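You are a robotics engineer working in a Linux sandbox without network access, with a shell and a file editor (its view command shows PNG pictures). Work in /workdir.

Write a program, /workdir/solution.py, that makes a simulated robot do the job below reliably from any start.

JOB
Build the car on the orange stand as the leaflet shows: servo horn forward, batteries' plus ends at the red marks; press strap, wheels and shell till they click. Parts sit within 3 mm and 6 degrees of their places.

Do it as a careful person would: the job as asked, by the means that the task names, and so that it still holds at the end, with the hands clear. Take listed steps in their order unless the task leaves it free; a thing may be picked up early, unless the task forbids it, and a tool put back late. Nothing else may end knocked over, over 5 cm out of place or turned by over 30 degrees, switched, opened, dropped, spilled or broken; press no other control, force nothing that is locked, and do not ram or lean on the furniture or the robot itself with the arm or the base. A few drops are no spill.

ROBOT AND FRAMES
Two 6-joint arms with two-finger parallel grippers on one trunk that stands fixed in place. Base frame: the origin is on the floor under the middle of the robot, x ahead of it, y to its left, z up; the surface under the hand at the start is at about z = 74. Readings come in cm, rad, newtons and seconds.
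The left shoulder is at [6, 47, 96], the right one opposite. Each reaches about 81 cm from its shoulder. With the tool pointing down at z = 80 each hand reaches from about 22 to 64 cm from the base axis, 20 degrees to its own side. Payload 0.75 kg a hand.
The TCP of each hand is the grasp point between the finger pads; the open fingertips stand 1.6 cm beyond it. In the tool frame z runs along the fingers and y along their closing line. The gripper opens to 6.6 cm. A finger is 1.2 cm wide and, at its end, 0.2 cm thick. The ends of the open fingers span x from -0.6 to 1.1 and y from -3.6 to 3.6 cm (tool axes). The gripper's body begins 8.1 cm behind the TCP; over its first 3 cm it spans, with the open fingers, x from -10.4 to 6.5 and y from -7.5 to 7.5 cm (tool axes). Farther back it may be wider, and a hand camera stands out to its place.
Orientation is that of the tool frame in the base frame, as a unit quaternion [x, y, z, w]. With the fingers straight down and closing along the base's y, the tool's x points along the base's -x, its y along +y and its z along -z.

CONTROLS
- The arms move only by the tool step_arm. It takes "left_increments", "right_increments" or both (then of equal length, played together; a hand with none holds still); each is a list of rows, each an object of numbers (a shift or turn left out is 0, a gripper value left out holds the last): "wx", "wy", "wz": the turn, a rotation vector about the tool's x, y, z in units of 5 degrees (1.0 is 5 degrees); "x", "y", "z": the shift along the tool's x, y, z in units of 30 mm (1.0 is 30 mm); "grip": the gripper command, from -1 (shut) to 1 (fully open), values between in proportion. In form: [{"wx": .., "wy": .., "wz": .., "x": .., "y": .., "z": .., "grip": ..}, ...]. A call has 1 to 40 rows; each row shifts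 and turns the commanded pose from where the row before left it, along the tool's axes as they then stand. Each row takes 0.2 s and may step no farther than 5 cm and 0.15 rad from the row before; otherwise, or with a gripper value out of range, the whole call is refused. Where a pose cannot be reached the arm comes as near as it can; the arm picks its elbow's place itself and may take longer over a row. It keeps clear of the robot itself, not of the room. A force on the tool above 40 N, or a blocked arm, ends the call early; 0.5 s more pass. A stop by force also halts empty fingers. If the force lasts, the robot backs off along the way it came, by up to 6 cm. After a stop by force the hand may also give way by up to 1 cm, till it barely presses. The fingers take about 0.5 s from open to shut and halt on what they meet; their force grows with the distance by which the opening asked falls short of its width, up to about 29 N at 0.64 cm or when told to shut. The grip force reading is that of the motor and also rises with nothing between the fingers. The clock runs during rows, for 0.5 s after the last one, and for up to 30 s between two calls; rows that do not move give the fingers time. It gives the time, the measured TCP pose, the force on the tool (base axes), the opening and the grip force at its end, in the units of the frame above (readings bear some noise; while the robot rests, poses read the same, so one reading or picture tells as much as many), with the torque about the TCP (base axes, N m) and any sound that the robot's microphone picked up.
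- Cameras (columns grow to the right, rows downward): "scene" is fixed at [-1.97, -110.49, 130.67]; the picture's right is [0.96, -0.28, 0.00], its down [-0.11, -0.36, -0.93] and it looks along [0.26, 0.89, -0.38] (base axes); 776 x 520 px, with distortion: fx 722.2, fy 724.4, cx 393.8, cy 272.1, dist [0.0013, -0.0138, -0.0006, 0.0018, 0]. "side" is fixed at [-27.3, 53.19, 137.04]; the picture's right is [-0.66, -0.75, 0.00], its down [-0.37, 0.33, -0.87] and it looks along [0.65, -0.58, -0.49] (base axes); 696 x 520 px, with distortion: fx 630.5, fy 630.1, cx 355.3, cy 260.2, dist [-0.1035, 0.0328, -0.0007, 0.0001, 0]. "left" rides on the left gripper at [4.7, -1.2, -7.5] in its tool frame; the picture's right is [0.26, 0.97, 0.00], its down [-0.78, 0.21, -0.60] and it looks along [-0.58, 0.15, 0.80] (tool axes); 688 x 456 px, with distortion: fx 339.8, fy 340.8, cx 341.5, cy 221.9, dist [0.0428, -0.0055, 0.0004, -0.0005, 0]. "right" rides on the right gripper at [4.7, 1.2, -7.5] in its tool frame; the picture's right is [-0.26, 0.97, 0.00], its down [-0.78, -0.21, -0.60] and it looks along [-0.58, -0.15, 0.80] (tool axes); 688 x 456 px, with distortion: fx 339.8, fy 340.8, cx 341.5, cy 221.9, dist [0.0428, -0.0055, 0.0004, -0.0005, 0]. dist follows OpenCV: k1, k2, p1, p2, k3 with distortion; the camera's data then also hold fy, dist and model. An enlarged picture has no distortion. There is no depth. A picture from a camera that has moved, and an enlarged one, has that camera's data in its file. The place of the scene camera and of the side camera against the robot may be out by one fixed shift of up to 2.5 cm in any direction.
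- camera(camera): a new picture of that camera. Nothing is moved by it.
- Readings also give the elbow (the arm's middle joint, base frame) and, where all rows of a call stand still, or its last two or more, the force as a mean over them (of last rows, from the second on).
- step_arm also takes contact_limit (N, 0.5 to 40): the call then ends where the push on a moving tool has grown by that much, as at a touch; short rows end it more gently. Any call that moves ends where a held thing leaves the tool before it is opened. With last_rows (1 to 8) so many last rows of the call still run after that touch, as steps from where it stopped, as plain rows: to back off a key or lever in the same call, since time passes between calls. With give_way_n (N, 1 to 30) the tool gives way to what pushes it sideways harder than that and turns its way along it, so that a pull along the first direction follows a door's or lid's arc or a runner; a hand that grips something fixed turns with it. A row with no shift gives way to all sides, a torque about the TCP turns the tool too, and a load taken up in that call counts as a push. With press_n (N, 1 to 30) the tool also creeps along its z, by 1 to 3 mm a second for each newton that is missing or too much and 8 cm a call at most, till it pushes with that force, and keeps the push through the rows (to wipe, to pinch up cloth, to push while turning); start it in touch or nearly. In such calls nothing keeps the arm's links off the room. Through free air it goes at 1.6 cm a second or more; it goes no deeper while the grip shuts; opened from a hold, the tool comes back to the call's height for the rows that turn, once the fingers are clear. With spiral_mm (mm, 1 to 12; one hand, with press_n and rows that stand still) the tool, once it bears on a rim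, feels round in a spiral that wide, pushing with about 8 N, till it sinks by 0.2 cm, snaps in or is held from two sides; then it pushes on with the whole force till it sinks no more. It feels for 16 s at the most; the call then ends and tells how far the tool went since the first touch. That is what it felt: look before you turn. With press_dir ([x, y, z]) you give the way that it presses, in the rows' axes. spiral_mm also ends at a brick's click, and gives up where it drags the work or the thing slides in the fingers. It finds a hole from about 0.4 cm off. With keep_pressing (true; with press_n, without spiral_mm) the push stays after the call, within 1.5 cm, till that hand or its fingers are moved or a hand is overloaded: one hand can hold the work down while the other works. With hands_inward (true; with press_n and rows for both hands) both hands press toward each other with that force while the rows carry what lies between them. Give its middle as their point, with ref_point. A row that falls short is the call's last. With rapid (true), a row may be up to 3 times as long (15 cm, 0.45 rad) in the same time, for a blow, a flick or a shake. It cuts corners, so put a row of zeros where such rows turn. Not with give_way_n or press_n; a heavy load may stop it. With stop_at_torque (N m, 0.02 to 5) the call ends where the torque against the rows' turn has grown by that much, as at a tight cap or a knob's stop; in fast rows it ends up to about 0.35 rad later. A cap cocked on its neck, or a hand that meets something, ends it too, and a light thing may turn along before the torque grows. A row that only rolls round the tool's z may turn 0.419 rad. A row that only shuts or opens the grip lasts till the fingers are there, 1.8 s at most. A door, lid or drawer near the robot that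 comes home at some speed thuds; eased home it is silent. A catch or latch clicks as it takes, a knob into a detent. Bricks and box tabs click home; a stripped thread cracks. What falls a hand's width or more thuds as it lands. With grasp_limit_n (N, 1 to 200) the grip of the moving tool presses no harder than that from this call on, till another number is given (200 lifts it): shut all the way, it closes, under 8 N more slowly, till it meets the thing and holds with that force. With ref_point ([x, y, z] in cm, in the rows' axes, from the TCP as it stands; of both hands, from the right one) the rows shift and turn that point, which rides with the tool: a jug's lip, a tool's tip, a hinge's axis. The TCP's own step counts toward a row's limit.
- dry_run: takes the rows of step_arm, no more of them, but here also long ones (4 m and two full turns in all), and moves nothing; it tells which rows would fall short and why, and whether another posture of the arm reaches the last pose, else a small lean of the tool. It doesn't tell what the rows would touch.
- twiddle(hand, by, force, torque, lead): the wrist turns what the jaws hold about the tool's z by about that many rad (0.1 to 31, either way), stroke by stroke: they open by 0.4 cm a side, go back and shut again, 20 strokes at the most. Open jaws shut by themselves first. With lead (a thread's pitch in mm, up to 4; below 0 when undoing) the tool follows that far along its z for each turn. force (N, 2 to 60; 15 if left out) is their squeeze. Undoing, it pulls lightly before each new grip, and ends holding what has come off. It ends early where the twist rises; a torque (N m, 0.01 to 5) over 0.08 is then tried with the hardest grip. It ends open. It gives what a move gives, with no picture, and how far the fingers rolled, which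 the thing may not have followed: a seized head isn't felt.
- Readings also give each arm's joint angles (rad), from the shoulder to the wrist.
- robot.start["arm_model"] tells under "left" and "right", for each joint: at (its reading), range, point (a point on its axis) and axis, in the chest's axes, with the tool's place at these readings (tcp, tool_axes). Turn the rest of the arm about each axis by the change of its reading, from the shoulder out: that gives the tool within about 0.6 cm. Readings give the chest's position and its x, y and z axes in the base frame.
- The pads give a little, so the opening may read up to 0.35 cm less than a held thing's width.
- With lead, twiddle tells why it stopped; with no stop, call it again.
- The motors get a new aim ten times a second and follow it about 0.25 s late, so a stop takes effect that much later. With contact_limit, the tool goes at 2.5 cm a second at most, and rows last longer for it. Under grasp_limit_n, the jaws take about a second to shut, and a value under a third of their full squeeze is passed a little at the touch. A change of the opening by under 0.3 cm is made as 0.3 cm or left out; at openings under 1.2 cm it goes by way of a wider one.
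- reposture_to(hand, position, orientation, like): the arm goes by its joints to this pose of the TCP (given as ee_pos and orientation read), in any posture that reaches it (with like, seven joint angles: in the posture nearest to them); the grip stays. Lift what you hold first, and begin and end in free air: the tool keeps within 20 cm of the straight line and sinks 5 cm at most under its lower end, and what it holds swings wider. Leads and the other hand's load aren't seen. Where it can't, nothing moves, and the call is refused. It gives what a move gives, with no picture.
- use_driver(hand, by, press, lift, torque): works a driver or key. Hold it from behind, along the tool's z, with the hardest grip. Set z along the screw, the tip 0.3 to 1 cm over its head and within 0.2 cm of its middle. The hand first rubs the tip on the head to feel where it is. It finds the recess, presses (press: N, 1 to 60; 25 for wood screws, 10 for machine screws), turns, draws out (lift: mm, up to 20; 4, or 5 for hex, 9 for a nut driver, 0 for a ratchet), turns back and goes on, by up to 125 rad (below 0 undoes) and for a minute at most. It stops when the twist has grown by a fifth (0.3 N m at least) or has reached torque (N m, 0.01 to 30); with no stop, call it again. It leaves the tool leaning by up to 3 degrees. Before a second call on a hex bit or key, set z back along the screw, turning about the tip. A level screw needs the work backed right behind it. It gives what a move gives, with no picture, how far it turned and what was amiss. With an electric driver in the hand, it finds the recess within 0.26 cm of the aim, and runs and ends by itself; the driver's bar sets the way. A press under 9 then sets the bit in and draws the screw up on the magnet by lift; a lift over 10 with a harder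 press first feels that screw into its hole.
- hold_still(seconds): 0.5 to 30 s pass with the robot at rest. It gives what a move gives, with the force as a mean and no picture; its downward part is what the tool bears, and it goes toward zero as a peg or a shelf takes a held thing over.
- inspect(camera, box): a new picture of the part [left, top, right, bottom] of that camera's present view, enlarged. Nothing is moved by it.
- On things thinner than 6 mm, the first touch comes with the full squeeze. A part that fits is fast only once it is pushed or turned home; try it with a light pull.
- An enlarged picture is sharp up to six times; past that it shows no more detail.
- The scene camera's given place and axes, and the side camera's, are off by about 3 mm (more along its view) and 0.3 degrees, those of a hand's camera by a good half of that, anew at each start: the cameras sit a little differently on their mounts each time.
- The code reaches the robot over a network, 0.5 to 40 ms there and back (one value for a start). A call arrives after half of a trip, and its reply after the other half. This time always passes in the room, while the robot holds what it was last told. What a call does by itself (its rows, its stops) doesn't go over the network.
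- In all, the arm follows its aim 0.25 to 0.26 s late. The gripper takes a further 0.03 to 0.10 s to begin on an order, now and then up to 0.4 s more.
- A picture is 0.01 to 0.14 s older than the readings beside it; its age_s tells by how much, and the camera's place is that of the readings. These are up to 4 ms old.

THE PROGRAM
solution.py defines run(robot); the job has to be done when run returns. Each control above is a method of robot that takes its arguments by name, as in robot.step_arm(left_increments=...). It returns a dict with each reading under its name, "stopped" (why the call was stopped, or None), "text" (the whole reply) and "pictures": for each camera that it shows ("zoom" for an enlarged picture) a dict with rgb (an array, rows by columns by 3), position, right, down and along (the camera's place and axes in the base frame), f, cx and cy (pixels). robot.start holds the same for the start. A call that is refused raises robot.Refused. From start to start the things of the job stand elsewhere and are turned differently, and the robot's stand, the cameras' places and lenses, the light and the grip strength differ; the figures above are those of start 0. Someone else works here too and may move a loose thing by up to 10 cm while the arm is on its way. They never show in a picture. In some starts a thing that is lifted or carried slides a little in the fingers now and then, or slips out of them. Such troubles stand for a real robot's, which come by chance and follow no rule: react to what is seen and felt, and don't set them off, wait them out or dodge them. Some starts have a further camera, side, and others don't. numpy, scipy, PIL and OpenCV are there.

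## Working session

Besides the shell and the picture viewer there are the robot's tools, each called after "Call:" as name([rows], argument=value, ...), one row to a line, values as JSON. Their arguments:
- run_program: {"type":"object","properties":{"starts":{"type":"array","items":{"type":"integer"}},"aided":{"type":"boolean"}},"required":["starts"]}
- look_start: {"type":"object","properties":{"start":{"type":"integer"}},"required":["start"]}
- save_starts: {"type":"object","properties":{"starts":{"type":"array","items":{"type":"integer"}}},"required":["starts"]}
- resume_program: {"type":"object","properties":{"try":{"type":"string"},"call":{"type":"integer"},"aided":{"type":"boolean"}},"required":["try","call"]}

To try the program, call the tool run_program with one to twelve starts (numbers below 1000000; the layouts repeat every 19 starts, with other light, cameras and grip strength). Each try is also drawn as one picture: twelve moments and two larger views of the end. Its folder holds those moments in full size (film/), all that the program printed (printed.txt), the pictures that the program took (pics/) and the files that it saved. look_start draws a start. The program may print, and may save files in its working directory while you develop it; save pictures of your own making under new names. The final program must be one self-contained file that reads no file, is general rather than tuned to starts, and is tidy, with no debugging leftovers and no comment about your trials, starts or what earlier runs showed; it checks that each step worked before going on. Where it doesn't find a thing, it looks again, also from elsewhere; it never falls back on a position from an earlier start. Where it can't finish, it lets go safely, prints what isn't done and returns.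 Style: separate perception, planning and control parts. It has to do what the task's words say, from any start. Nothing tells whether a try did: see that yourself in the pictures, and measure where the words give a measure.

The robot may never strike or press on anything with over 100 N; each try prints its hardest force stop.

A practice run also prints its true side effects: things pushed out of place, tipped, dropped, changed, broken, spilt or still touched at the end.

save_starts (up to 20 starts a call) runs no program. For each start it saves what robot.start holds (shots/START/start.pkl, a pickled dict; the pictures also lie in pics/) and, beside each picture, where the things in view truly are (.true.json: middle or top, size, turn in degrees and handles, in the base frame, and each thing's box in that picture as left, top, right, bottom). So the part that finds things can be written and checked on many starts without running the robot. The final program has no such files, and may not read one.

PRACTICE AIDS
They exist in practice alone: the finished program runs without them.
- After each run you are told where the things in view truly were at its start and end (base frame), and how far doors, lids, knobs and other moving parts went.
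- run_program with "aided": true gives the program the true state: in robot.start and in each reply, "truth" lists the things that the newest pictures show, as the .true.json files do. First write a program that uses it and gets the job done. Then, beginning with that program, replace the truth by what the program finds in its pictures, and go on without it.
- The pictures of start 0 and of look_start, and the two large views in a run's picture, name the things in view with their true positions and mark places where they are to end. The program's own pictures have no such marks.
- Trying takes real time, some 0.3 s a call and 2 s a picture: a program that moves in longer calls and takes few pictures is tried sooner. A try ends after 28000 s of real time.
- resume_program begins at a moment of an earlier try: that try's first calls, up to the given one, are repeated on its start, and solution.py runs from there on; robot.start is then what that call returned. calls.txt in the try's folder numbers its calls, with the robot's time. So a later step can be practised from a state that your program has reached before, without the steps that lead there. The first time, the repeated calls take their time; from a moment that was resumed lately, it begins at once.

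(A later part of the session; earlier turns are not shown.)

```bash
cd /workdir; cat src/20_camera.py src/25_fit.py src/27_find.py
```

```text
# ======================================================================================
# Perception: pictures and the mat's grid
# ======================================================================================

class View:
    """A picture with its lens; `frame` is the camera's pose (x right, y down, z ahead)."""

    def __init__(self, picture, frame=None):
        self.rgb = picture["rgb"]
        self.height, self.width = self.rgb.shape[:2]
        self.f = picture["f"]
        self.lens = np.array([[self.f, 0, picture["cx"]],
                              [0, picture.get("fy", self.f), picture["cy"]], [0, 0, 1]])
        self.distortion = np.array(picture.get("dist", np.zeros(5)), float)
        axes = np.array([picture["right"], picture["down"], picture["along"]]).T
        self.stated = pose(picture["position"], Rotation.from_matrix(axes).as_matrix())
        self.frame = self.stated if frame is None else frame
        self.mat, self.hand = MAT_COLOUR, []
        self.maps = {}

    def rays(self, pixels):
        """Directions in the camera's frame, with z = 1."""
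        pixels = np.asarray(pixels, float).reshape(-1, 1, 2)
        flat = cv2.undistortPoints(pixels, self.lens, self.distortion).reshape(-1, 2) if len(pixels) else pixels[:, 0]
        return np.c_[flat, np.ones(len(flat))]

    def pixels(self, local):
        """Where points of the camera's frame show in the picture."""
        depth = np.maximum(local[..., 2], 0.05)
        x, y = np.clip(local[..., 0] / depth, -4, 4), np.clip(local[..., 1] / depth, -4, 4)
        k1, k2, p1, p2, _ = self.distortion
        r2 = np.minimum(x * x + y * y, 2.0)
        radial = 1 + k1 * r2 + k2 * r2 * r2
        u = x * radial + 2 * p1 * x * y + p2 * (r2 + 2 * x * x)
        v = y * radial + p1 * (r2 + 2 * y * y) + 2 * p2 * x * y
        return np.stack([u * self.lens[0, 0] + self.lens[0, 2], v * self.lens[1, 1] + self.lens[1, 2]], -1)

    def project(self, points):
        return self.pixels(carry(inverse(self.frame), points))

    def on_plane(self, pixels, height):
        """World points at the given height that show at these pixels."""
        directions = self.rays(pixels) @ self.frame[:3, :3].T
        origin = self.frame[:3, 3]
        return origin + directions * ((height - origin[2]) / np.minimum(directions[:, 2:], -1e-3))

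    def box_round(self, points):
        """A box of the picture's shape round these points, a sixth of the picture or more."""
        pixels, size = self.project(points), np.array([self.width, self.height])
        low, high = np.clip(pixels.min(0), 0, size), np.clip(pixels.max(0), 0, size)
        half = size * np.clip(((high - low + 12) / size).max(), 1 / 6, 0.9) / 2
        middle = np.clip((low + high) / 2, half, size - half)
        return [int(v) for v in np.r_[middle - half, middle + half]]

    def inside(self, pixels, border=0):
        u, v = pixels[..., 0], pixels[..., 1]
        return (u >= border) & (v >= border) & (u <= self.width - 1 - border) & (v <= self.height - 1 - border)


def line_points(view):
    """Sub-pixel points on the mat's pale lines, and the lines' directions there."""
    image = view.rgb.astype(np.float32)
    red, green, blue = cv2.split(cv2.GaussianBlur(image, (0, 0), 2.0))
    on_mat = (blue > 1.04 * red) & (green > 1.03 * red) & (blue < 2.2 * red) & (green > 45)
    on_mat = cv2.erode(on_mat.astype(np.uint8), np.ones((3, 3), np.uint8)) > 0
    grey = cv2.GaussianBlur(0.6 * image[..., 0] + 0.4 * image[..., 1], (0, 0), 1.3)
    gy, gx = np.gradient(grey)
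    gxy, gxx = np.gradient(gx)
    gyy = np.gradient(gy, axis=0)
    mean, spread = (gxx + gyy) / 2, np.hypot((gxx - gyy) / 2, gxy)
    across, along = mean - spread, mean + spread
    ridge = on_mat & (-across > 0.004 * grey) & (np.abs(along) < -0.4 * across)
    ridge[:4] = ridge[-4:] = ridge[:, :4] = ridge[:, -4:] = False
    rows, columns = np.nonzero(ridge)
    angle = 0.5 * np.arctan2(-2 * gxy[ridge], gyy[ridge] - gxx[ridge])
    normal = np.c_[np.cos(angle), np.sin(angle)]
    offset = normal * (-(gx[ridge] * normal[:, 0] + gy[ridge] * normal[:, 1]) / across[ridge])[:, None]
    centred = (np.abs(offset) <= 0.55).all(1)
    points, normal = (np.c_[columns, rows] + offset)[centred], normal[centred]
    flanks = [sample(grey, points + side * 5 * normal) for side in (-1, 1)]
    even = np.abs(flanks[0] - flanks[1]) < 0.1 * flanks[0]
    return points[even], np.c_[-normal[:, 1], normal[:, 0]][even]


def sample(image, pixels):
    """Bilinear values of an image at an array of pixels of any shape."""
    flat = np.asarray(pixels, np.float32).reshape(-1, 2)
    if not len(flat):
        return np.zeros(np.shape(pixels)[:-1] + image.shape[2:], np.float32)
    padded = np.resize(flat, (-(-len(flat) // 256), 256, 2))
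    values = cv2.remap(image, padded, None, cv2.INTER_LINEAR, borderMode=cv2.BORDER_REPLICATE)
    return values.reshape(-1, *image.shape[2:])[:len(flat)].reshape(np.shape(pixels)[:-1] + image.shape[2:])


def line_pieces(view, points, rays):
    """Straight runs of line points: the normal of each one's plane through the camera, and its size."""
    marks = np.zeros((view.height, view.width), np.uint8)
    cells = np.round(points).astype(int)
    marks[cells[:, 1], cells[:, 0]] = 1
    labels = cv2.connectedComponents(marks)[1][cells[:, 1], cells[:, 0]]
    normals, sizes = [], []
    for label in np.nonzero(np.bincount(labels) >= 8)[0]:
        members = unit(rays[labels == label])
        values, vectors = np.linalg.eigh(members.T @ members)
        if math.sqrt(max(values[0], 0) / len(members)) * view.f < 0.5:
            normals.append(vectors[:, 0])
            sizes.append(len(members))
    return np.reshape(normals, (-1, 3)), np.array(sizes, float)


def square_to_grid(normals, sizes, rotation):
    """Turns the camera until the straight runs lie along the world's x and y."""
    for reach in (0.16, 0.12, 0.08, 0.05, 0.03, 0.02, 0.02):
        world = normals @ rotation.T
        axes = np.eye(3)[(np.abs(world[:, 1]) < np.abs(world[:, 0])).astype(int)]
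        residuals, jacobian = (world * axes).sum(1), np.cross(world, axes)
        weights = tukey(residuals, reach) * np.minimum(sizes, 40) ** 2
        step = np.linalg.solve(jacobian.T @ (jacobian * weights[:, None]) + 5 * np.eye(3),
                               jacobian.T @ (weights * residuals))
        rotation = turn(-step) @ rotation
    return rotation


def snap_to_grid(view, rays, planes, frame):
    """The camera pose nearest to `frame` that puts the line points on the grid, with its quality."""
    rotation, position = frame[:3, :3], frame[:3, 3].copy()
    world = planes @ rotation.T
    axis = (np.abs(world[:, 0]) < np.abs(world[:, 1])).astype(int)
    directions = unit(rays) @ rotation.T
    usable = (np.abs(world[:, :2]).min(1) < 0.1) & (directions[:, 2] < -0.25)
    if min(np.count_nonzero(usable & (axis == a)) for a in (0, 1)) < 25:
        return frame, 0, np.inf
    rays, axis, directions = rays[usable], axis[usable], directions[usable]
    index = np.arange(len(rays))
    heights = (position[2] - TABLE_Z) + np.arange(-1.5, 1.5, 0.03)
    slopes = directions[index, axis] / -directions[:, 2]
    phases = np.exp(2j * np.pi * heights[:, None] * slopes / GRID) * directions[:, 2] ** 2
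    sums = np.array([phases[:, axis == a].sum(1) for a in (0, 1)])
    best = np.abs(sums).sum(0).argmax()
    position[2] = TABLE_Z + heights[best]
    position[:2] += wrap(-np.angle(sums[:, best]) * GRID / (2 * np.pi) - position[:2], GRID)
    frame = pose(position, rotation)
    for reach in (9, 6, 4, 2.5, 1.5, 1, 1):
        directions = rays @ frame[:3, :3].T
        depth = (frame[2, 3] - TABLE_Z) / np.maximum(-directions[:, 2], 1e-3)
        spans = directions * depth[:, None]
        gradient = np.eye(3)[axis]
        gradient[:, 2] = directions[index, axis] / np.maximum(-directions[:, 2], 1e-3)
        scale = view.f / depth / np.linalg.norm((gradient @ frame[:3, :3])[:, :2], axis=1)
        residuals = wrap((frame[:3, 3] + spans)[index, axis], GRID) * scale
        jacobian = np.c_[gradient, np.cross(spans, gradient)] * scale[:, None]
        weights = tukey(residuals, np.minimum(reach, 0.3 * GRID * scale)) * (GRID * scale > 6)
        information = jacobian.T @ (jacobian * weights[:, None]) + 1e-3 * np.eye(6)
        frame = nudged(frame, -np.linalg.solve(information, jacobian.T @ (weights * residuals)))
    doubt = 1.5 * math.sqrt(np.trace(np.linalg.inv(information)[:3, :3]))
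    return frame, int(np.count_nonzero(weights > 0.4)), doubt


def camera_from_grid(view, guess):
    """The camera's true pose as the grid shows it, or None where too little of it is seen."""
    points, tangents = line_points(view)
    if len(points) < 120:
        return None
    rays = view.rays(points)
    planes = unit(np.cross(rays, view.rays(points + tangents)))
    normals, sizes = line_pieces(view, points, rays)
    starts = [guess]
    if len(sizes) > 5:
        starts.append(pose(guess[:3, 3], square_to_grid(normals, sizes, guess[:3, :3])))
    frame, count, doubt = max((snap_to_grid(view, rays, planes, start) for start in starts), key=lambda r: r[1])
    view.grid_quality = count, len(points), doubt  #D
    if count < max(150, 0.3 * len(points)) or doubt > 0.06:
        return None
    frame[:2, 3] = guess[:2, 3] + wrap(frame[:2, 3] - guess[:2, 3], GRID)
    return frame


# ======================================================================================
# Perception: fitting a shape's edges to pictures
# ======================================================================================

def paint_map(view, paint):
    """A picture that is high where the given paint is; for plain paints, the log brightness."""
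    if paint not in view.maps:
        red, green, blue = cv2.split(cv2.GaussianBlur(view.rgb.astype(np.float32), (0, 0), 0.8))
        if paint == "red":
            result = 2.5 * (red - green) / (red + green + 30)
        elif paint == "orange":
            result = 2.0 * (red - blue) / (red + blue + 30)
        elif paint == "yellow":
            result = 2.0 * (0.5 * (red + green) - blue) / (0.5 * (red + green) + blue + 30)
        elif paint == "blue":
            result = 2.5 * (blue - 0.5 * (red + green)) / (blue + 0.5 * (red + green) + 30)
        elif paint in ("white", "paper"):
            result = np.log(np.minimum(red, blue) + 12)
        elif paint in ("black", "rack"):
            result = -np.log(np.maximum(red, blue) + 12)
        else:
            result = np.log(0.4 * red + 0.4 * green + 0.2 * blue + 12)
        view.maps[paint] = result
    return view.maps[paint]


class Outline:
    """Points on the edges that a shape shows to a view, each with the picture's edges near it."""

    def __init__(self, view, shape, frame, obstacles, reach, spacing):
        eye = carry(inverse(frame), view.frame[:3, 3])
        starts, ends, first, second = shape.edges.transpose(1, 0, 2)
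        sight = unit(eye - (starts + ends) / 2)
        facing = np.array([(first * sight).sum(1), (second * sight).sum(1)])
        rim = (facing.max(0) > 0) & (facing.min(0) <= 0)
        crease = (facing.min(0) > 0.1) & ((first * second).sum(1) < 0.75)
        lengths = np.linalg.norm(view.project(carry(frame, starts)) - view.project(carry(frame, ends)), axis=1)
        counts = np.diff(np.floor(np.r_[0, np.cumsum(np.minimum(lengths, 1500) * (rim | crease))] / spacing)).astype(int)
        edge = np.repeat(np.arange(len(counts)), counts)
        share = (np.arange(len(edge)) - np.repeat(np.cumsum(counts) - counts, counts) + 0.5) / counts[edge]
        points = starts[edge] + (ends - starts)[edge] * share[:, None]
        seen = view.inside(view.project(carry(frame, points)), reach + 2)
        seen[seen] = ~shape.hides(eye, points[seen])
        seen[seen] = ~hidden(view, carry(frame, points[seen]), obstacles)
        edge, self.points, self.view = edge[seen], points[seen], view
        self.pixels = view.project(carry(frame, self.points))
        tangents = unit(view.project(carry(frame, self.points + 0.01 * unit(ends - starts)[edge])) - self.pixels)
        self.normals = np.c_[-tangents[:, 1], tangents[:, 0]]
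        outward = view.project(carry(frame, self.points + 0.01 * (first + second)[edge])) - self.pixels
        self.normals *= np.where((self.normals * outward).sum(1) < 0, -1, 1)[:, None]
        self.paints = np.where(rim[edge] & ~np.isin(shape.edge_paints[edge], ("brass", "tyre")), shape.edge_paints[edge], "grey")
        self.search(tangents, reach)

    def search(self, tangents, reach):
        """Finds the steps in each point's profile; a painted rim has to step down outwards."""
        steps = np.arange(-reach - 2, reach + 3)
        spots = (self.pixels[:, None, None] + steps[:, None, None] * self.normals[:, None, None]
                 + np.array([-2, 0, 2])[:, None] * tangents[:, None, None])
        slopes = np.zeros((len(spots), len(steps) - 2))
        for paint in set(self.paints):
            chosen = self.paints == paint
            profiles = sample(paint_map(self.view, paint), spots[chosen]).mean(2)
            drop = profiles[:, :-2] - profiles[:, 2:]
            slopes[chosen] = np.abs(drop) if paint == "grey" else np.maximum(drop, 0)
        before, here, after = slopes[:, :-2], slopes[:, 1:-1], slopes[:, 2:]
        peak = (here > before) & (here >= after) & (here > 0.035)
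        self.offsets = steps[2:-2] + np.where(peak, (before - after) / np.minimum(2 * (before + after - 2 * here), -1e-9), 0)
        self.strengths = np.where(peak, here / (here + 0.15), 0) * np.where(self.paints == "grey", 0.6, 1)[:, None]

    def match(self, frame, width):
        """For each point the miss to its best edge in pixels, and the weight of that match."""
        moved = ((self.view.project(carry(frame, self.points)) - self.pixels) * self.normals).sum(1)
        misses = moved[:, None] - self.offsets
        weights = self.strengths * np.exp(-0.5 * (misses / width) ** 2)
        best = np.arange(len(misses)), weights.argmax(1)
        return misses[best], weights[best]

    def jacobian(self, frame):
        camera = self.view.frame
        world = carry(frame, self.points)
        local = carry(inverse(camera), world)
        gradient = np.c_[self.normals, -(self.normals * local[:, :2]).sum(1) / local[:, 2]]
        gradient = (gradient * (self.view.f / local[:, 2:])) @ camera[:3, :3].T
        return np.c_[gradient, np.cross(world - frame[:3, 3], gradient)]


def stiffness(shifts, turns, axes=None):
    """Information matrix of a pose that is known within these spreads along and about the axes."""
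    basis = np.kron(np.eye(2), np.eye(3) if axes is None else axes)
    return basis @ np.diag(1 / np.r_[np.broadcast_to(shifts, 3), np.broadcast_to(turns, 3)] ** 2) @ basis.T


def fit_shape(views, shape, start, prior, obstacles=(), reach=0.25, anchor=None, spacing=6):
    """Refines a shape's pose. Returns it with the share of its outline that lies on edges."""
    frame, anchor = start, start if anchor is None else anchor
    while True:
        scales = [v.f / np.linalg.norm(v.frame[:3, 3] - frame[:3, 3]) for v in views]
        reaches = [int(np.clip(reach * scale, 3, 40)) for scale in scales]
        outlines = [Outline(v, shape, frame, obstacles, r, spacing) for v, r in zip(views, reaches)]
        if sum(len(o.points) for o in outlines) < 12:
            return frame, 0.0
        for share in (0.6, 0.45, 0.35, 0.28):
            information, pull = prior.copy(), prior @ difference(frame, anchor)
            for outline, pixels in zip(outlines, reaches):
                misses, weights = outline.match(frame, pixels * share)
                jacobian = outline.jacobian(frame)
                weights = weights / (2 * pixels * share) ** 2
                information += jacobian.T @ (jacobian * weights[:, None])
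                pull += jacobian.T @ (weights * misses)
            frame = nudged(frame, -np.linalg.solve(information, pull))
        if max(reaches) <= 5:
            break
        reach *= 0.55
    weights = np.concatenate([o.match(frame, 1.2 + 0.008 * scale)[1] for o, scale in zip(outlines, scales)])
    return frame, float(np.minimum(weights / 0.25, 1).mean())


# ======================================================================================
# Perception: finding things by their colours
# ======================================================================================

def mat_colour(view):
    image = cv2.GaussianBlur(view.rgb, (0, 0), 1.0)[::3, ::3].astype(np.float32)
    red, green, blue = cv2.split(image)
    on_mat = (blue > 1.12 * red) & (green > 1.06 * red) & (blue < 1.7 * red) & (green > 60)
    return np.median(image[on_mat], axis=0) if on_mat.mean() > 0.02 else MAT_COLOUR


def band(values, *limits):
    """Rises from 0 to 1 between the first two limits, and falls again between any further two."""
    return np.interp(values, limits, (0, 1, 1, 0)[:len(limits)]).astype(np.float32)


def likeness(rgb, mat):
    """For each paint, how much each pixel looks like it, with the mat as the standard of colour."""
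    image = rgb.astype(np.float32) * (MAT_COLOUR / mat / MAT_COLOUR[2]) + 0.02
    hue, depth, light = cv2.split(cv2.cvtColor(image, cv2.COLOR_RGB2HSV))
    hue, blueness = wrap(hue - 120, 360) + 120, band(1 - image[..., 1] / image[..., 2], 0.125, 0.175)
    pale, dim = 1 - band(depth, 0.13, 0.21), 1 - band(depth, 0.3, 0.5)
    return {
        "red": band(hue, -30, -18, 11, 18) * band(depth, 0.3, 0.45) * band(light, 0.2, 0.3),
        "orange": band(hue, 3, 10, 26, 32) * band(depth, 0.45, 0.58) * band(light, 0.15, 0.25),
        "yellow": band(hue, 34, 41, 60, 70) * band(depth, 0.42, 0.55) * band(light, 0.35, 0.5),
        "brass": band(hue, 20, 30, 60, 75) * band(depth, 0.12, 0.25),
        "blue": band(hue, 195, 203, 235, 250) * blueness * band(depth, 0.2, 0.28) * band(light, 0.22, 0.32),
        "white": pale * band(light, 0.6, 0.9),
        "paper": (1 - band(depth, 0.2, 0.3)) * (1 - band(hue, 100, 180)) * band(light, 0.5, 0.7),
        "grey": np.maximum(pale, dim * (1 - band(light, 0.5, 0.7))) * band(light, 0.15, 0.3),
        "tyre": dim * (1 - band(light, 0.7, 0.95)),
        "rack": dim * (1 - band(light, 0.52, 0.68)),
        "black": (1 - band(light, 0.28, 0.5)) * (1 - band(depth, 0.5, 0.7)),
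        "mat": band(hue, 165, 185, 225, 240) * band(depth, 0.08, 0.15, 0.4, 0.5) * band(light, 0.4, 0.55) * (1 - blueness)}


def colours(view):
    if "colours" not in view.maps:
        view.maps["colours"] = likeness(cv2.GaussianBlur(view.rgb, (0, 0), 0.7), view.mat)
    return view.maps["colours"]


def hidden(view, points, obstacles, margin=0.0):
    covered = np.zeros(len(points), bool)
    for shape, frame in [*view.hand, *obstacles]:
        local = inverse(frame)
        eye, targets = carry(local, view.frame[:3, 3]), carry(local, points)
        near = np.nonzero(shape.bounds.hides(eye, targets, -0.7) & ~covered)[0]
        covered[near] = shape.hides(eye, targets[near], min(shape.slack, -margin) if margin else shape.slack)
    return covered


def blobs(view, paint, height, areas, obstacles, flat=()):
    """Middles of the patches of a paint whose area at that height is within the range, largest first.
    What obstacles hide is left out, and so is what shows against the `flat` things."""
    rows, columns = np.nonzero(colours(view)[paint][::2, ::2] > 0.5)
    if not len(rows):
        return []
    points = view.on_plane(2.0 * np.c_[columns, rows], height)
    usable = (points[:, :2] > REACHABLE[0]).all(1) & (points[:, :2] < REACHABLE[1]).all(1)
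    usable[usable] = ~hidden(view, points[usable], obstacles, 0.25)
    usable[usable] = ~hidden(view, view.on_plane(2.0 * np.c_[columns, rows][usable], TABLE_Z), flat, 0.25)
    rows, columns, points = rows[usable], columns[usable], points[usable]
    marks = np.zeros((view.height // 2 + 1, view.width // 2 + 1), np.uint8)
    marks[rows, columns] = 1
    labels = cv2.connectedComponents(cv2.dilate(marks, np.ones((3, 3), np.uint8)))[1][rows, columns]
    sizes = (2 * carry(inverse(view.frame), points)[:, 2] / view.f) ** 2
    found = [(sizes[labels == label].sum(), points[labels == label].mean(0)) for label in np.unique(labels)]
    return [middle for area, middle in sorted(found, key=lambda pair: -pair[0]) if areas[0] < area < areas[1]]


class Patch:
    """The part of a view round a place, against which paintings of a shape are matched."""
    RADIUS = 26

    def __init__(self, view, shape, middle, slide, obstacles):
        self.view, self.shape = view, shape
        depth = carry(inverse(view.frame), middle)[2]
        slant = np.linalg.norm(middle - view.frame[:3, 3]) / depth
        self.scale = self.RADIUS * depth / (shape.radius * view.f * slant)
        self.slide = int(slide * self.RADIUS / shape.radius) + 1
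        self.size = 2 * (self.RADIUS + 4)
        span = self.size + 2 * self.slide
        self.corner = view.project(middle) - span / 2 / self.scale
        pixels = self.corner + np.stack(np.meshgrid(np.arange(span), np.arange(span)), -1) / self.scale
        flat = pixels.reshape(-1, 2)
        self.seen = (view.inside(flat) & ~hidden(view, view.on_plane(flat, middle[2]), obstacles)).reshape(span, span)
        smooth = cv2.GaussianBlur(view.rgb, (0, 0), max(0.5, 0.4 / self.scale))
        self.likeness = likeness(sample(smooth, pixels), view.mat)
        self.evidence = {paint: ((self.likeness[paint] - 0.3 - 0.5 * self.likeness["mat"]) / 0.7 * self.seen).astype(np.float32)
                         for paint in shape.paints}

    def painting(self, frame):
        """For each pixel the number of the paint that the shape shows there, or -1."""
        canvas = np.full((self.size, self.size), -1, np.int16)
        offsets = self.view.project(carry(frame, self.shape.corners)) - self.view.project(carry(frame, self.shape.middle))
        pixels = np.round((offsets * self.scale + self.size / 2) * 16).astype(np.int32)
        middles = carry(frame, self.shape.middles)
        for k in np.argsort(middles[:, 2] - 0.1 * np.linalg.norm(middles - self.view.frame[:3, 3], axis=1)):
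            outline = cv2.convexHull(pixels[self.shape.first_corner[k]:self.shape.first_corner[k + 1]])
            cv2.fillConvexPoly(canvas, outline, self.shape.paints.index(self.shape.solids[k].paint), shift=4)
        return canvas

    def match(self, frame):
        """The pose slid sideways to where the colours agree best, and the evidence for it."""
        canvas = self.painting(frame)
        scores = sum(cv2.matchTemplate(self.evidence[paint], (canvas == k).astype(np.float32), cv2.TM_CCORR)
                     for k, paint in enumerate(self.shape.paints))
        _, score, _, place = cv2.minMaxLoc(scores)
        middle = carry(frame, self.shape.middle)
        pixel = self.corner + (np.array(place) + self.size / 2) / self.scale
        return shifted(frame, self.view.on_plane(pixel, middle[2])[0] - middle), score

    def agreement(self, frame):
        """How well the visible part of the shape has its colours (1 at best), and how much of it is visible."""
        canvas, inner = self.painting(frame), np.s_[self.slide:-self.slide, self.slide:-self.slide]
        visible = np.count_nonzero(self.seen[inner] & (canvas >= 0))
        score = sum(self.evidence[paint][inner][canvas == k].sum() for k, paint in enumerate(self.shape.paints))
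        return score / max(visible, 1), visible / max(np.count_nonzero(canvas >= 0), 1)


class Sighting:
    """A fitted pose with the share of its outline on edges, the agreement of its colours, and the share in view."""

    def __init__(self, views, shape, start, prior, obstacles, reach):
        self.frame, self.edges = fit_shape(views, shape, start, prior, obstacles, reach)
        patch = Patch(views[-1], shape, carry(self.frame, shape.middle), 0, obstacles)
        self.colours, self.visible = patch.agreement(self.frame)
        self.merit = self.edges + self.colours

    def beats(self, edges, colours, visible):
        return self.edges > edges and self.colours > colours and self.visible > visible

    def __str__(self): return "%s yaw %d up %.2f  %.2f %.2f %.2f" % (self.frame[:3, 3], yaw_of(self.frame) / DEG, self.frame[2, 2], self.edges, self.colours, self.visible)  #D


ON_TABLE = stiffness((1, 1, 0.01), (0.2 * DEG, 0.2 * DEG, 20 * DEG))


def recognise(views, shape, spot, rests, obstacles, prior=ON_TABLE, finalists=3):
    """The best sighting of a shape that lies near a spot in one of these ways, turned anyhow."""
    frames = [flat_pose(*spot, yaw) @ rest for rest in rests for yaw in np.arange(0, 360, 12) * DEG]
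    frames = [shifted(frame, (spot - carry(frame, shape.middle)) * (1, 1, 0)) for frame in frames]
    middle = np.mean([carry(frame, shape.middle) for frame in frames], axis=0)
    patch = Patch(views[-1], shape, middle, 0.2 + 0.9 * shape.radius, obstacles)
    chosen = []
    for frame, _ in sorted((patch.match(patch.match(frame)[0]) for frame in frames), key=lambda pair: -pair[1]):
        if len(chosen) < finalists and all(np.linalg.norm(difference(frame, other)[3:]) > 30 * DEG for other in chosen):
            turned = (patch.match(nudged(frame, np.r_[0, 0, 0, 0, 0, yaw * DEG])) for yaw in (0, -3, 3, -6, 6))
            chosen.append(max(turned, key=lambda pair: pair[1])[0])
    return max((Sighting(views, shape, frame, prior, obstacles, 0.2 + 0.08 * shape.radius) for frame in chosen),
               key=lambda sighting: sighting.merit)
```

```bash
cd /workdir; cat src/28_scene.py src/30_kinematics.py
```

```text
# ======================================================================================
# Perception: what is where
# ======================================================================================

def find_fingers(views, opening):
    """The camera's pose from the fingertips, as views of the open fingers show it. Their frames are the stated one."""
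    fingers = Shape(finger_solids(opening)[::2])
    knuckles = [(Shape(finger_solids(opening)[1::2], -0.6), np.eye(4))]
    starts = [pose(shift) for shift in np.vstack([np.zeros(3), 0.3 * np.eye(3), -0.3 * np.eye(3)])]
    fits = [fit_shape(views, fingers, start, stiffness(0.3, 0.4 * DEG), knuckles, 0.35, np.eye(4)) for start in starts]
    frame, score = max(fits, key=lambda fit: fit[1])
    return inverse(frame) @ views[0].frame, score


def find_leaflet(views, stand):
    """The leaflet's pose behind the stand that best parts what looks like paper from what looks like mat."""
    eyes, points, votes = [], [], []
    for view in views:
        rows, columns = np.mgrid[2:view.height:5, 2:view.width:5].reshape(2, -1)
        spots = view.on_plane(np.c_[columns, rows], TABLE_Z)
        local = carry(inverse(stand), spots)
        near = (np.abs(local[:, 0] - 12) < 7) & (np.abs(local[:, 1]) < 34)
        near[near] = ~hidden(view, spots[near], [(STAND, stand)])
        eyes.append(view.frame[:3, 3]), points.append(spots[near])
        votes.append((0.3 + 0.7 * colours(view)["paper"] - 1.3 * colours(view)["mat"])[rows, columns][near])

    def frame(place):
        return stand @ flat_pose(place[0], place[1], -CHASSIS_HEIGHT, place[2] * DEG)

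    def score(place):
        local = inverse(frame(place))
        return sum(vote[LEAFLET.hides(carry(local, eye), carry(local, spots))].sum() for eye, spots, vote in zip(eyes, points, votes))

    place = np.array([11.0, 0, 0])
    for span in (8, 3, 1.5):
        for axis in (1, 0, 2):
            place = max((place + step * np.eye(3)[axis] for step in sorted(np.linspace(-span, span, 13), key=abs)), key=score)
    return frame(place)


def spokes_up_front(view, frame):
    """A wheel's pose turned so that its spokes are on the side where the view shows them; its other face is dark."""
    eye = carry(inverse(frame), view.frame[:3, 3])
    if abs(unit(eye)[1]) < 0.15:
        return frame
    angles = np.linspace(0, math.pi, 40)
    rim = np.c_[np.cos(angles), 0 * angles, np.sin(angles)] * np.sign(eye[2])
    face, wall = (np.percentile(sample(paint_map(view, "grey"), view.project(carry(frame, np.vstack(
        [radius * rim + 0.48 * np.sign(eye[1]) * Y for radius in radii])))), share)
        for radii, share in (((0.6, 0.7, 0.78), 75), ((0.95, 1.05), 50)))
    note("   spokes", float(face - wall), eye[1])  #D
    return frame if (face - wall > 0.2) == (eye[1] > 0) else frame @ flat_pose(0, 0, 0, math.pi)


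def refit(view, shape, frame, prior, obstacles, steps):
    """The best sighting of a shape near a pose. If it is not right there, the pose is nudged by each step in turn."""
    best = Sighting([view], shape, frame, prior, obstacles, 0.3)
    for step in steps if best.edges < 0.7 else ():
        best = max(best, Sighting([view], shape, nudged(frame, step), prior, obstacles, 0.3), key=lambda seen: seen.merit)
    return best


def find_held(view, part, tool):
    """Sights a part between the fingers, where it can slide and swivel but not move along their closing line."""
    axes = tool[:3, :3]
    prior = stiffness((0.2, 0.04, 0.1), np.array([1, 8, 1.5]) * DEG, axes)
    steps = [np.r_[axes @ (x, 0, z), swivel * DEG * axes[:, 1]]
             for x, z, swivel in itertools.product((-0.4, 0, 0.4), (0, 0.35), (-15, 0, 15))]
    return refit(view, part.kind.shape, tool @ part.held, prior, [], steps)


class Part:
    """`propped` tells that it does not simply lie flat, `held` is its pose in the hand, `step` is set once it is seated."""

    def __init__(self, kind, frame, propped=False):
        self.kind, self.frame, self.propped = kind, frame, propped
        self.step = self.held = None

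    @property
    def middle(self):
        return carry(self.frame, self.kind.shape.middle)


class Scene:
    CELL = 0.5

    def __init__(self):
        self.stand = None
        self.fixtures = [(PLINTH, np.eye(4))]
        self.racks = []
        self.parts = []
        axes = [np.arange(low, high, self.CELL) for low, high in REACHABLE.T]
        self.cells = np.stack(np.meshgrid(*axes, [TABLE_Z], indexing="ij"), -1)[:, :, 0]
        self.bare = np.zeros(self.cells.shape[:2], bool)

    def shapes(self, *without):
        return [(part.kind.shape, part.frame) for part in self.parts if part not in without]

    def obstacles(self, *without):
        stand = [] if self.stand is None else [(STAND, self.stand)]
        return stand + self.fixtures + self.racks + self.shapes(*without)

    def loose(self, kind):
        return [part for part in self.parts if part.kind is kind and part.step is None]

    def missing(self, kind):
        return sum(step.kind is kind for step in STEPS) - sum(part.kind is kind for part in self.parts)

    def has_racks(self, kind):
        shape, count = (WHEEL_RACK, 2) if kind is WHEELS else (BATTERY_RACK, 1)
        return sum(known is shape for known, _ in self.racks) == count

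    def on_chassis(self, spot):
        local = carry(inverse(self.stand), spot)
        return abs(local[0]) < 7.5 and abs(local[1]) < 4 and local[2] > -1

    def floor(self, spot):
        """The point under a spot on which a part would lie."""
        for height, supports in ((0.53, [(STAND, self.stand)]), (0.4, self.racks)):
            if any(shape.depth(carry(inverse(frame), (*spot[:2], TABLE_Z + 0.2))) < 0 for shape, frame in supports):
                return np.r_[spot[:2], TABLE_Z + height]
        return np.r_[spot[:2], TABLE_Z]

    def is_bare(self, points, part):
        """Whether the mat has been seen under all these points, and nothing but the part is known to be near."""
        cells = np.round((points[:, :2] - REACHABLE[0]) / self.CELL).astype(int)
        if (cells < 0).any() or (cells >= self.bare.shape).any() or not self.bare[tuple(cells.T)].all():
            return False
        points = np.c_[points[:, :2], np.full(len(points), TABLE_Z + 0.3)]
        return all(shape.depth(carry(inverse(frame), points)).min() > 0 for shape, frame in self.obstacles(part))

    def note_mat(self, view):
        local = carry(inverse(view.frame), self.cells)
        pixels = view.pixels(local)
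        self.bare |= (local[..., 2] > 1) & view.inside(pixels, 4) & (sample(cv2.blur(colours(view)["mat"], (5, 5)), pixels) > 0.4)

    def note_racks(self, view):
        """Finds racks. A wheel is taken to stand in each cradle, spokes outward, until a close look tells more."""
        cells = blobs(view, "yellow", TABLE_Z + 1, BATTERIES.areas, self.obstacles())
        for kind, shape, areas, least in ((BATTERIES, BATTERY_RACK, (40, 130), 0.25), (WHEELS, WHEEL_RACK, (12, 60), 0.7)):
            spots = blobs(view, "rack", TABLE_Z + 0.4, areas, self.obstacles(), self.racks)
            for spot in spots + ([np.median(cells, axis=0)] if shape is BATTERY_RACK and len(cells) > 2 else []):
                if self.has_racks(kind):
                    break
                seen = recognise([view], shape, np.r_[spot[:2], TABLE_Z], [np.eye(4)], self.obstacles())
                note("   rack", areas, seen)  #D
                if seen.beats(0.85, least, 0.5):
                    outward = seen.frame[:3, 1] @ (seen.frame - self.stand)[:3, 3] > 0
                    frame = seen.frame @ flat_pose(0, 0, 0, 0 if outward else math.pi)
                    self.racks.append((shape, frame))
                    if shape is WHEEL_RACK:
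                        self.parts += [Part(WHEELS, frame @ pose((0, y, 1.63)), propped=True) for y in (-2.3, 2.3)]

    def note_stand(self, views):
        """The stand's pose by one arm's present views, which cancels the error in that camera's place."""
        prior = stiffness((0.15, 0.15, 0.03), np.array([0.05, 0.05, 0.3]) * DEG)
        frame, score = fit_shape(views, STAND, self.stand, prior, self.shapes(), 0.15)
        note("  stand", difference(frame, self.stand)[:3], yaw_of(frame) / DEG, score)  #D
        if score < 0.5:
            return self.stand
        self.stand = nudged(self.stand, 0.4 * difference(frame, self.stand))
        for part in self.parts:
            if part.step is not None:
                part.frame = self.stand @ part.step.seat
        return frame

    def spots(self, view, kind):
        """Places in a view where a part of this kind may be that is not known yet."""
        height = TABLE_Z + max(0.9, kind.shape.middle[2] + kind.rests[0][2, 3])
        return blobs(view, kind.paint, height, kind.areas, self.obstacles(), self.racks if kind is WHEELS else [])

    def identify(self, view, kind, spot, known=None):
        """The part that an enlarged view shows at a spot, or None. `known` is the one that was there before."""
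        obstacles, floor, sightings = self.obstacles(known), self.floor(spot), []
        if known is not None and known.propped:
            prior = stiffness((0.1, 0.1, 0.03), 1.5 * DEG)
            sightings.append(Sighting([view], kind.shape, known.frame, prior, obstacles, 0.2))
        for rests, finalists in ((kind.rests[:1], 3), (kind.rests[1:], 5)):
            if rests and not any(seen.merit > 1.3 for seen in sightings):
                sightings.append(recognise([view], kind.shape, floor, rests, obstacles, finalists=finalists))
        seen = max(sightings, key=lambda seen: seen.merit)
        note("   see", kind.name, seen)  #D
        KEEP.append(("identify", kind.name, view, seen.frame, spot))  #D
        if not seen.beats(0.55, 0.3, 0.55):
            return None
        frame = spokes_up_front(view, seen.frame) if kind is WHEELS else seen.frame
        return Part(kind, frame, known is not None and known.propped and seen is sightings[0])

    def find_near(self, view, part, frame):
        """Sights a part that may sit askew near a pose on the chassis."""
        steps = [np.r_[shift, 0, 0, 0] for shift in 0.4 * np.array([Z, Z + X, Z - X, Z + Y, Z - Y, 2 * Z])]
        return refit(view, part.kind.shape, frame, stiffness(0.2, 5 * DEG), self.obstacles(part), steps)


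# ======================================================================================
# Planning: the arm's geometry, and where it truly is for given readings
# ======================================================================================

def about_y(angle):
    c, s = math.cos(angle), math.sin(angle)
    return np.array([[c, 0, s], [0, 1, 0], [-s, 0, c]])


def about_z(angle):
    c, s = math.cos(angle), math.sin(angle)
    return np.array([[c, -s, 0], [s, c, 0], [0, 0, 1]])


class Linkage:
    """Waist, shoulder, elbow and a roll-pitch-roll wrist."""
    JOINTS = [0, 1, 3, 4, 5, 6]

    def __init__(self, model, chest):
        points, axes = np.array(model["point"]), np.array(model["axis"])
        upper, fore, hand = points[3] - points[1], points[5] - points[3], model["tcp"] - points[5]
        self.root = chest @ pose(points[1])
        self.lengths = np.linalg.norm([upper, fore, hand], axis=1)
        self.crook = math.atan2(upper @ unit(fore * (1, 1, 0)), upper[2]) - model["at"][1]
        self.signs = np.sign([axes[0] @ Z, 1, 1, axes[4] @ fore, 1, axes[6] @ hand])
        self.limits = np.array(model["range"])[self.JOINTS]

    def tool(self, joints):
        upper, fore, hand = self.lengths
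        waist = about_z(joints[0])
        forearm = waist @ about_y(joints[1] + joints[2])
        rotation = forearm @ about_z(joints[3]) @ about_y(joints[4]) @ about_z(joints[5])
        elbow = upper * waist @ about_y(joints[1] + self.crook)[:, 2]
        return self.root @ pose(elbow + fore * forearm[:, 2] + hand * rotation[:, 2], rotation)

    def joints(self, frame):
        """The joint angles for a tool pose, with the elbow up and the wrist unflipped; None beyond reach."""
        upper, fore, hand = self.lengths
        local = inverse(self.root) @ frame
        wrist = local[:3, 3] - hand * local[:3, 2]
        cosine = (wrist @ wrist - upper ** 2 - fore ** 2) / (2 * upper * fore)
        if abs(cosine) >= 1:
            return None
        bend, waist = math.acos(cosine), math.atan2(wrist[1], wrist[0])
        slope = (math.atan2(math.hypot(wrist[0], wrist[1]), wrist[2])
                 - math.atan2(fore * math.sin(bend), upper + fore * cosine))
        rest = about_y(-slope - bend) @ about_z(-waist) @ local[:3, :3]
        return np.array([waist, slope - self.crook, bend + self.crook, math.atan2(rest[1, 2], rest[0, 2]),
                         math.acos(np.clip(rest[2, 2], -1, 1)), math.atan2(rest[2, 1], -rest[2, 0])])

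    def loads(self, joints):
        """How heavily the arm's weight bears on each joint, as a share of the most that it can."""
        upper, fore = math.sin(joints[1] + self.crook), math.sin(joints[1] + joints[2])
        forearm = about_y(joints[1] + joints[2])
        wrist = forearm @ about_z(joints[3])
        lever = np.cross(Z, wrist @ about_y(joints[4])[:, 2])
        return np.array([0, 0.55 * upper + 0.37 * fore + 0.08 * lever[1], 0.82 * fore + 0.18 * lever[1],
                         lever @ forearm[:, 2], lever @ wrist[:, 1], 0])


class Calibration:
    """Joint zeros, sag, the stand's place and the camera's seat, fitted to what the grid shows."""
    SPREADS = np.r_[[2.5 * DEG] * 6, [0.4 * DEG] * 6, 1.5, 1.5, 0.3, [0.5 * DEG] * 3, [0.2] * 3, [0.2 * DEG] * 3]
    NOISE = np.r_[[0.04] * 3, [0.1 * DEG] * 3]

    def __init__(self, linkage, seat, mount):
        """`seat` is the camera's pose as stated from the read tool, `mount` its pose from the fingertips."""
        self.linkage, self.seat, self.mount = linkage, seat, mount
        self.values = np.zeros(len(self.SPREADS))
        self.covariance = np.diag(self.SPREADS ** 2)
        self.sightings = []
        self.origin = np.zeros(3)

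    def ends(self, values):
        root = self.linkage.root
        stand = shifted(root @ nudged(np.eye(4), values[12:18]) @ inverse(root), self.origin)
        return stand, nudged(self.seat, values[18:24])

    def camera(self, joints, values=None):
        values = self.values if values is None else values
        stand, seat = self.ends(values)
        return stand @ self.linkage.tool(joints + values[:6] + values[6:12] * self.linkage.loads(joints)) @ seat

    def tool(self, joints):
        return self.camera(joints) @ inverse(self.mount)

    def joints(self, frame):
        """The joint readings at which the tool truly has this pose; None beyond reach."""
        stand, seat = self.ends(self.values)
        true = self.linkage.joints(inverse(stand) @ frame @ self.mount @ inverse(seat))
        if true is None:
            return None
        joints = true - self.values[:6]
        return joints - self.values[6:12] * self.linkage.loads(joints)

    def motion(self, joints):
        """How the tool moves with each joint."""
        here = self.tool(joints)
        return np.array([difference(self.tool(joints + step), here) for step in 1e-5 * np.eye(6)]).T / 1e-5

    def jacobian(self, joints):
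        here = self.camera(joints)
        return np.array([difference(self.camera(joints, self.values + step), here)
                         for step in 1e-4 * np.eye(len(self.values))]).T / 1e-4

    def expected(self, joints, seen):
        """Where the camera should be, given how it is seen to be turned and how high it is."""
        here, jacobian = self.camera(joints), self.jacobian(joints)
        spread = jacobian @ self.covariance @ jacobian.T + np.diag(self.NOISE ** 2)
        gain = np.linalg.solve(spread[2:, 2:], spread[2:, :2]).T
        return here[:2, 3] + gain @ difference(seen, here)[2:]

    def learn(self, joints, seen):
        """Takes in a camera pose. The newest one counts most, so the model is truest where the arm is."""
        for _ in range(1 if len(self.sightings) > 3 else 3):
            jacobian = self.jacobian(joints)
            newest = jacobian / self.NOISE[:, None], (difference(seen, self.camera(joints)) + jacobian @ self.values) / self.NOISE
            rows = np.vstack([np.diag(1 / self.SPREADS), 4 * newest[0]] + [s[0] for s in self.sightings])
            sides = np.concatenate([0 * self.SPREADS, 4 * newest[1]] + [s[1] for s in self.sightings])
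            self.covariance = np.linalg.inv(rows.T @ rows)
            self.values = self.covariance @ rows.T @ sides
        self.sightings.append(newest)
```

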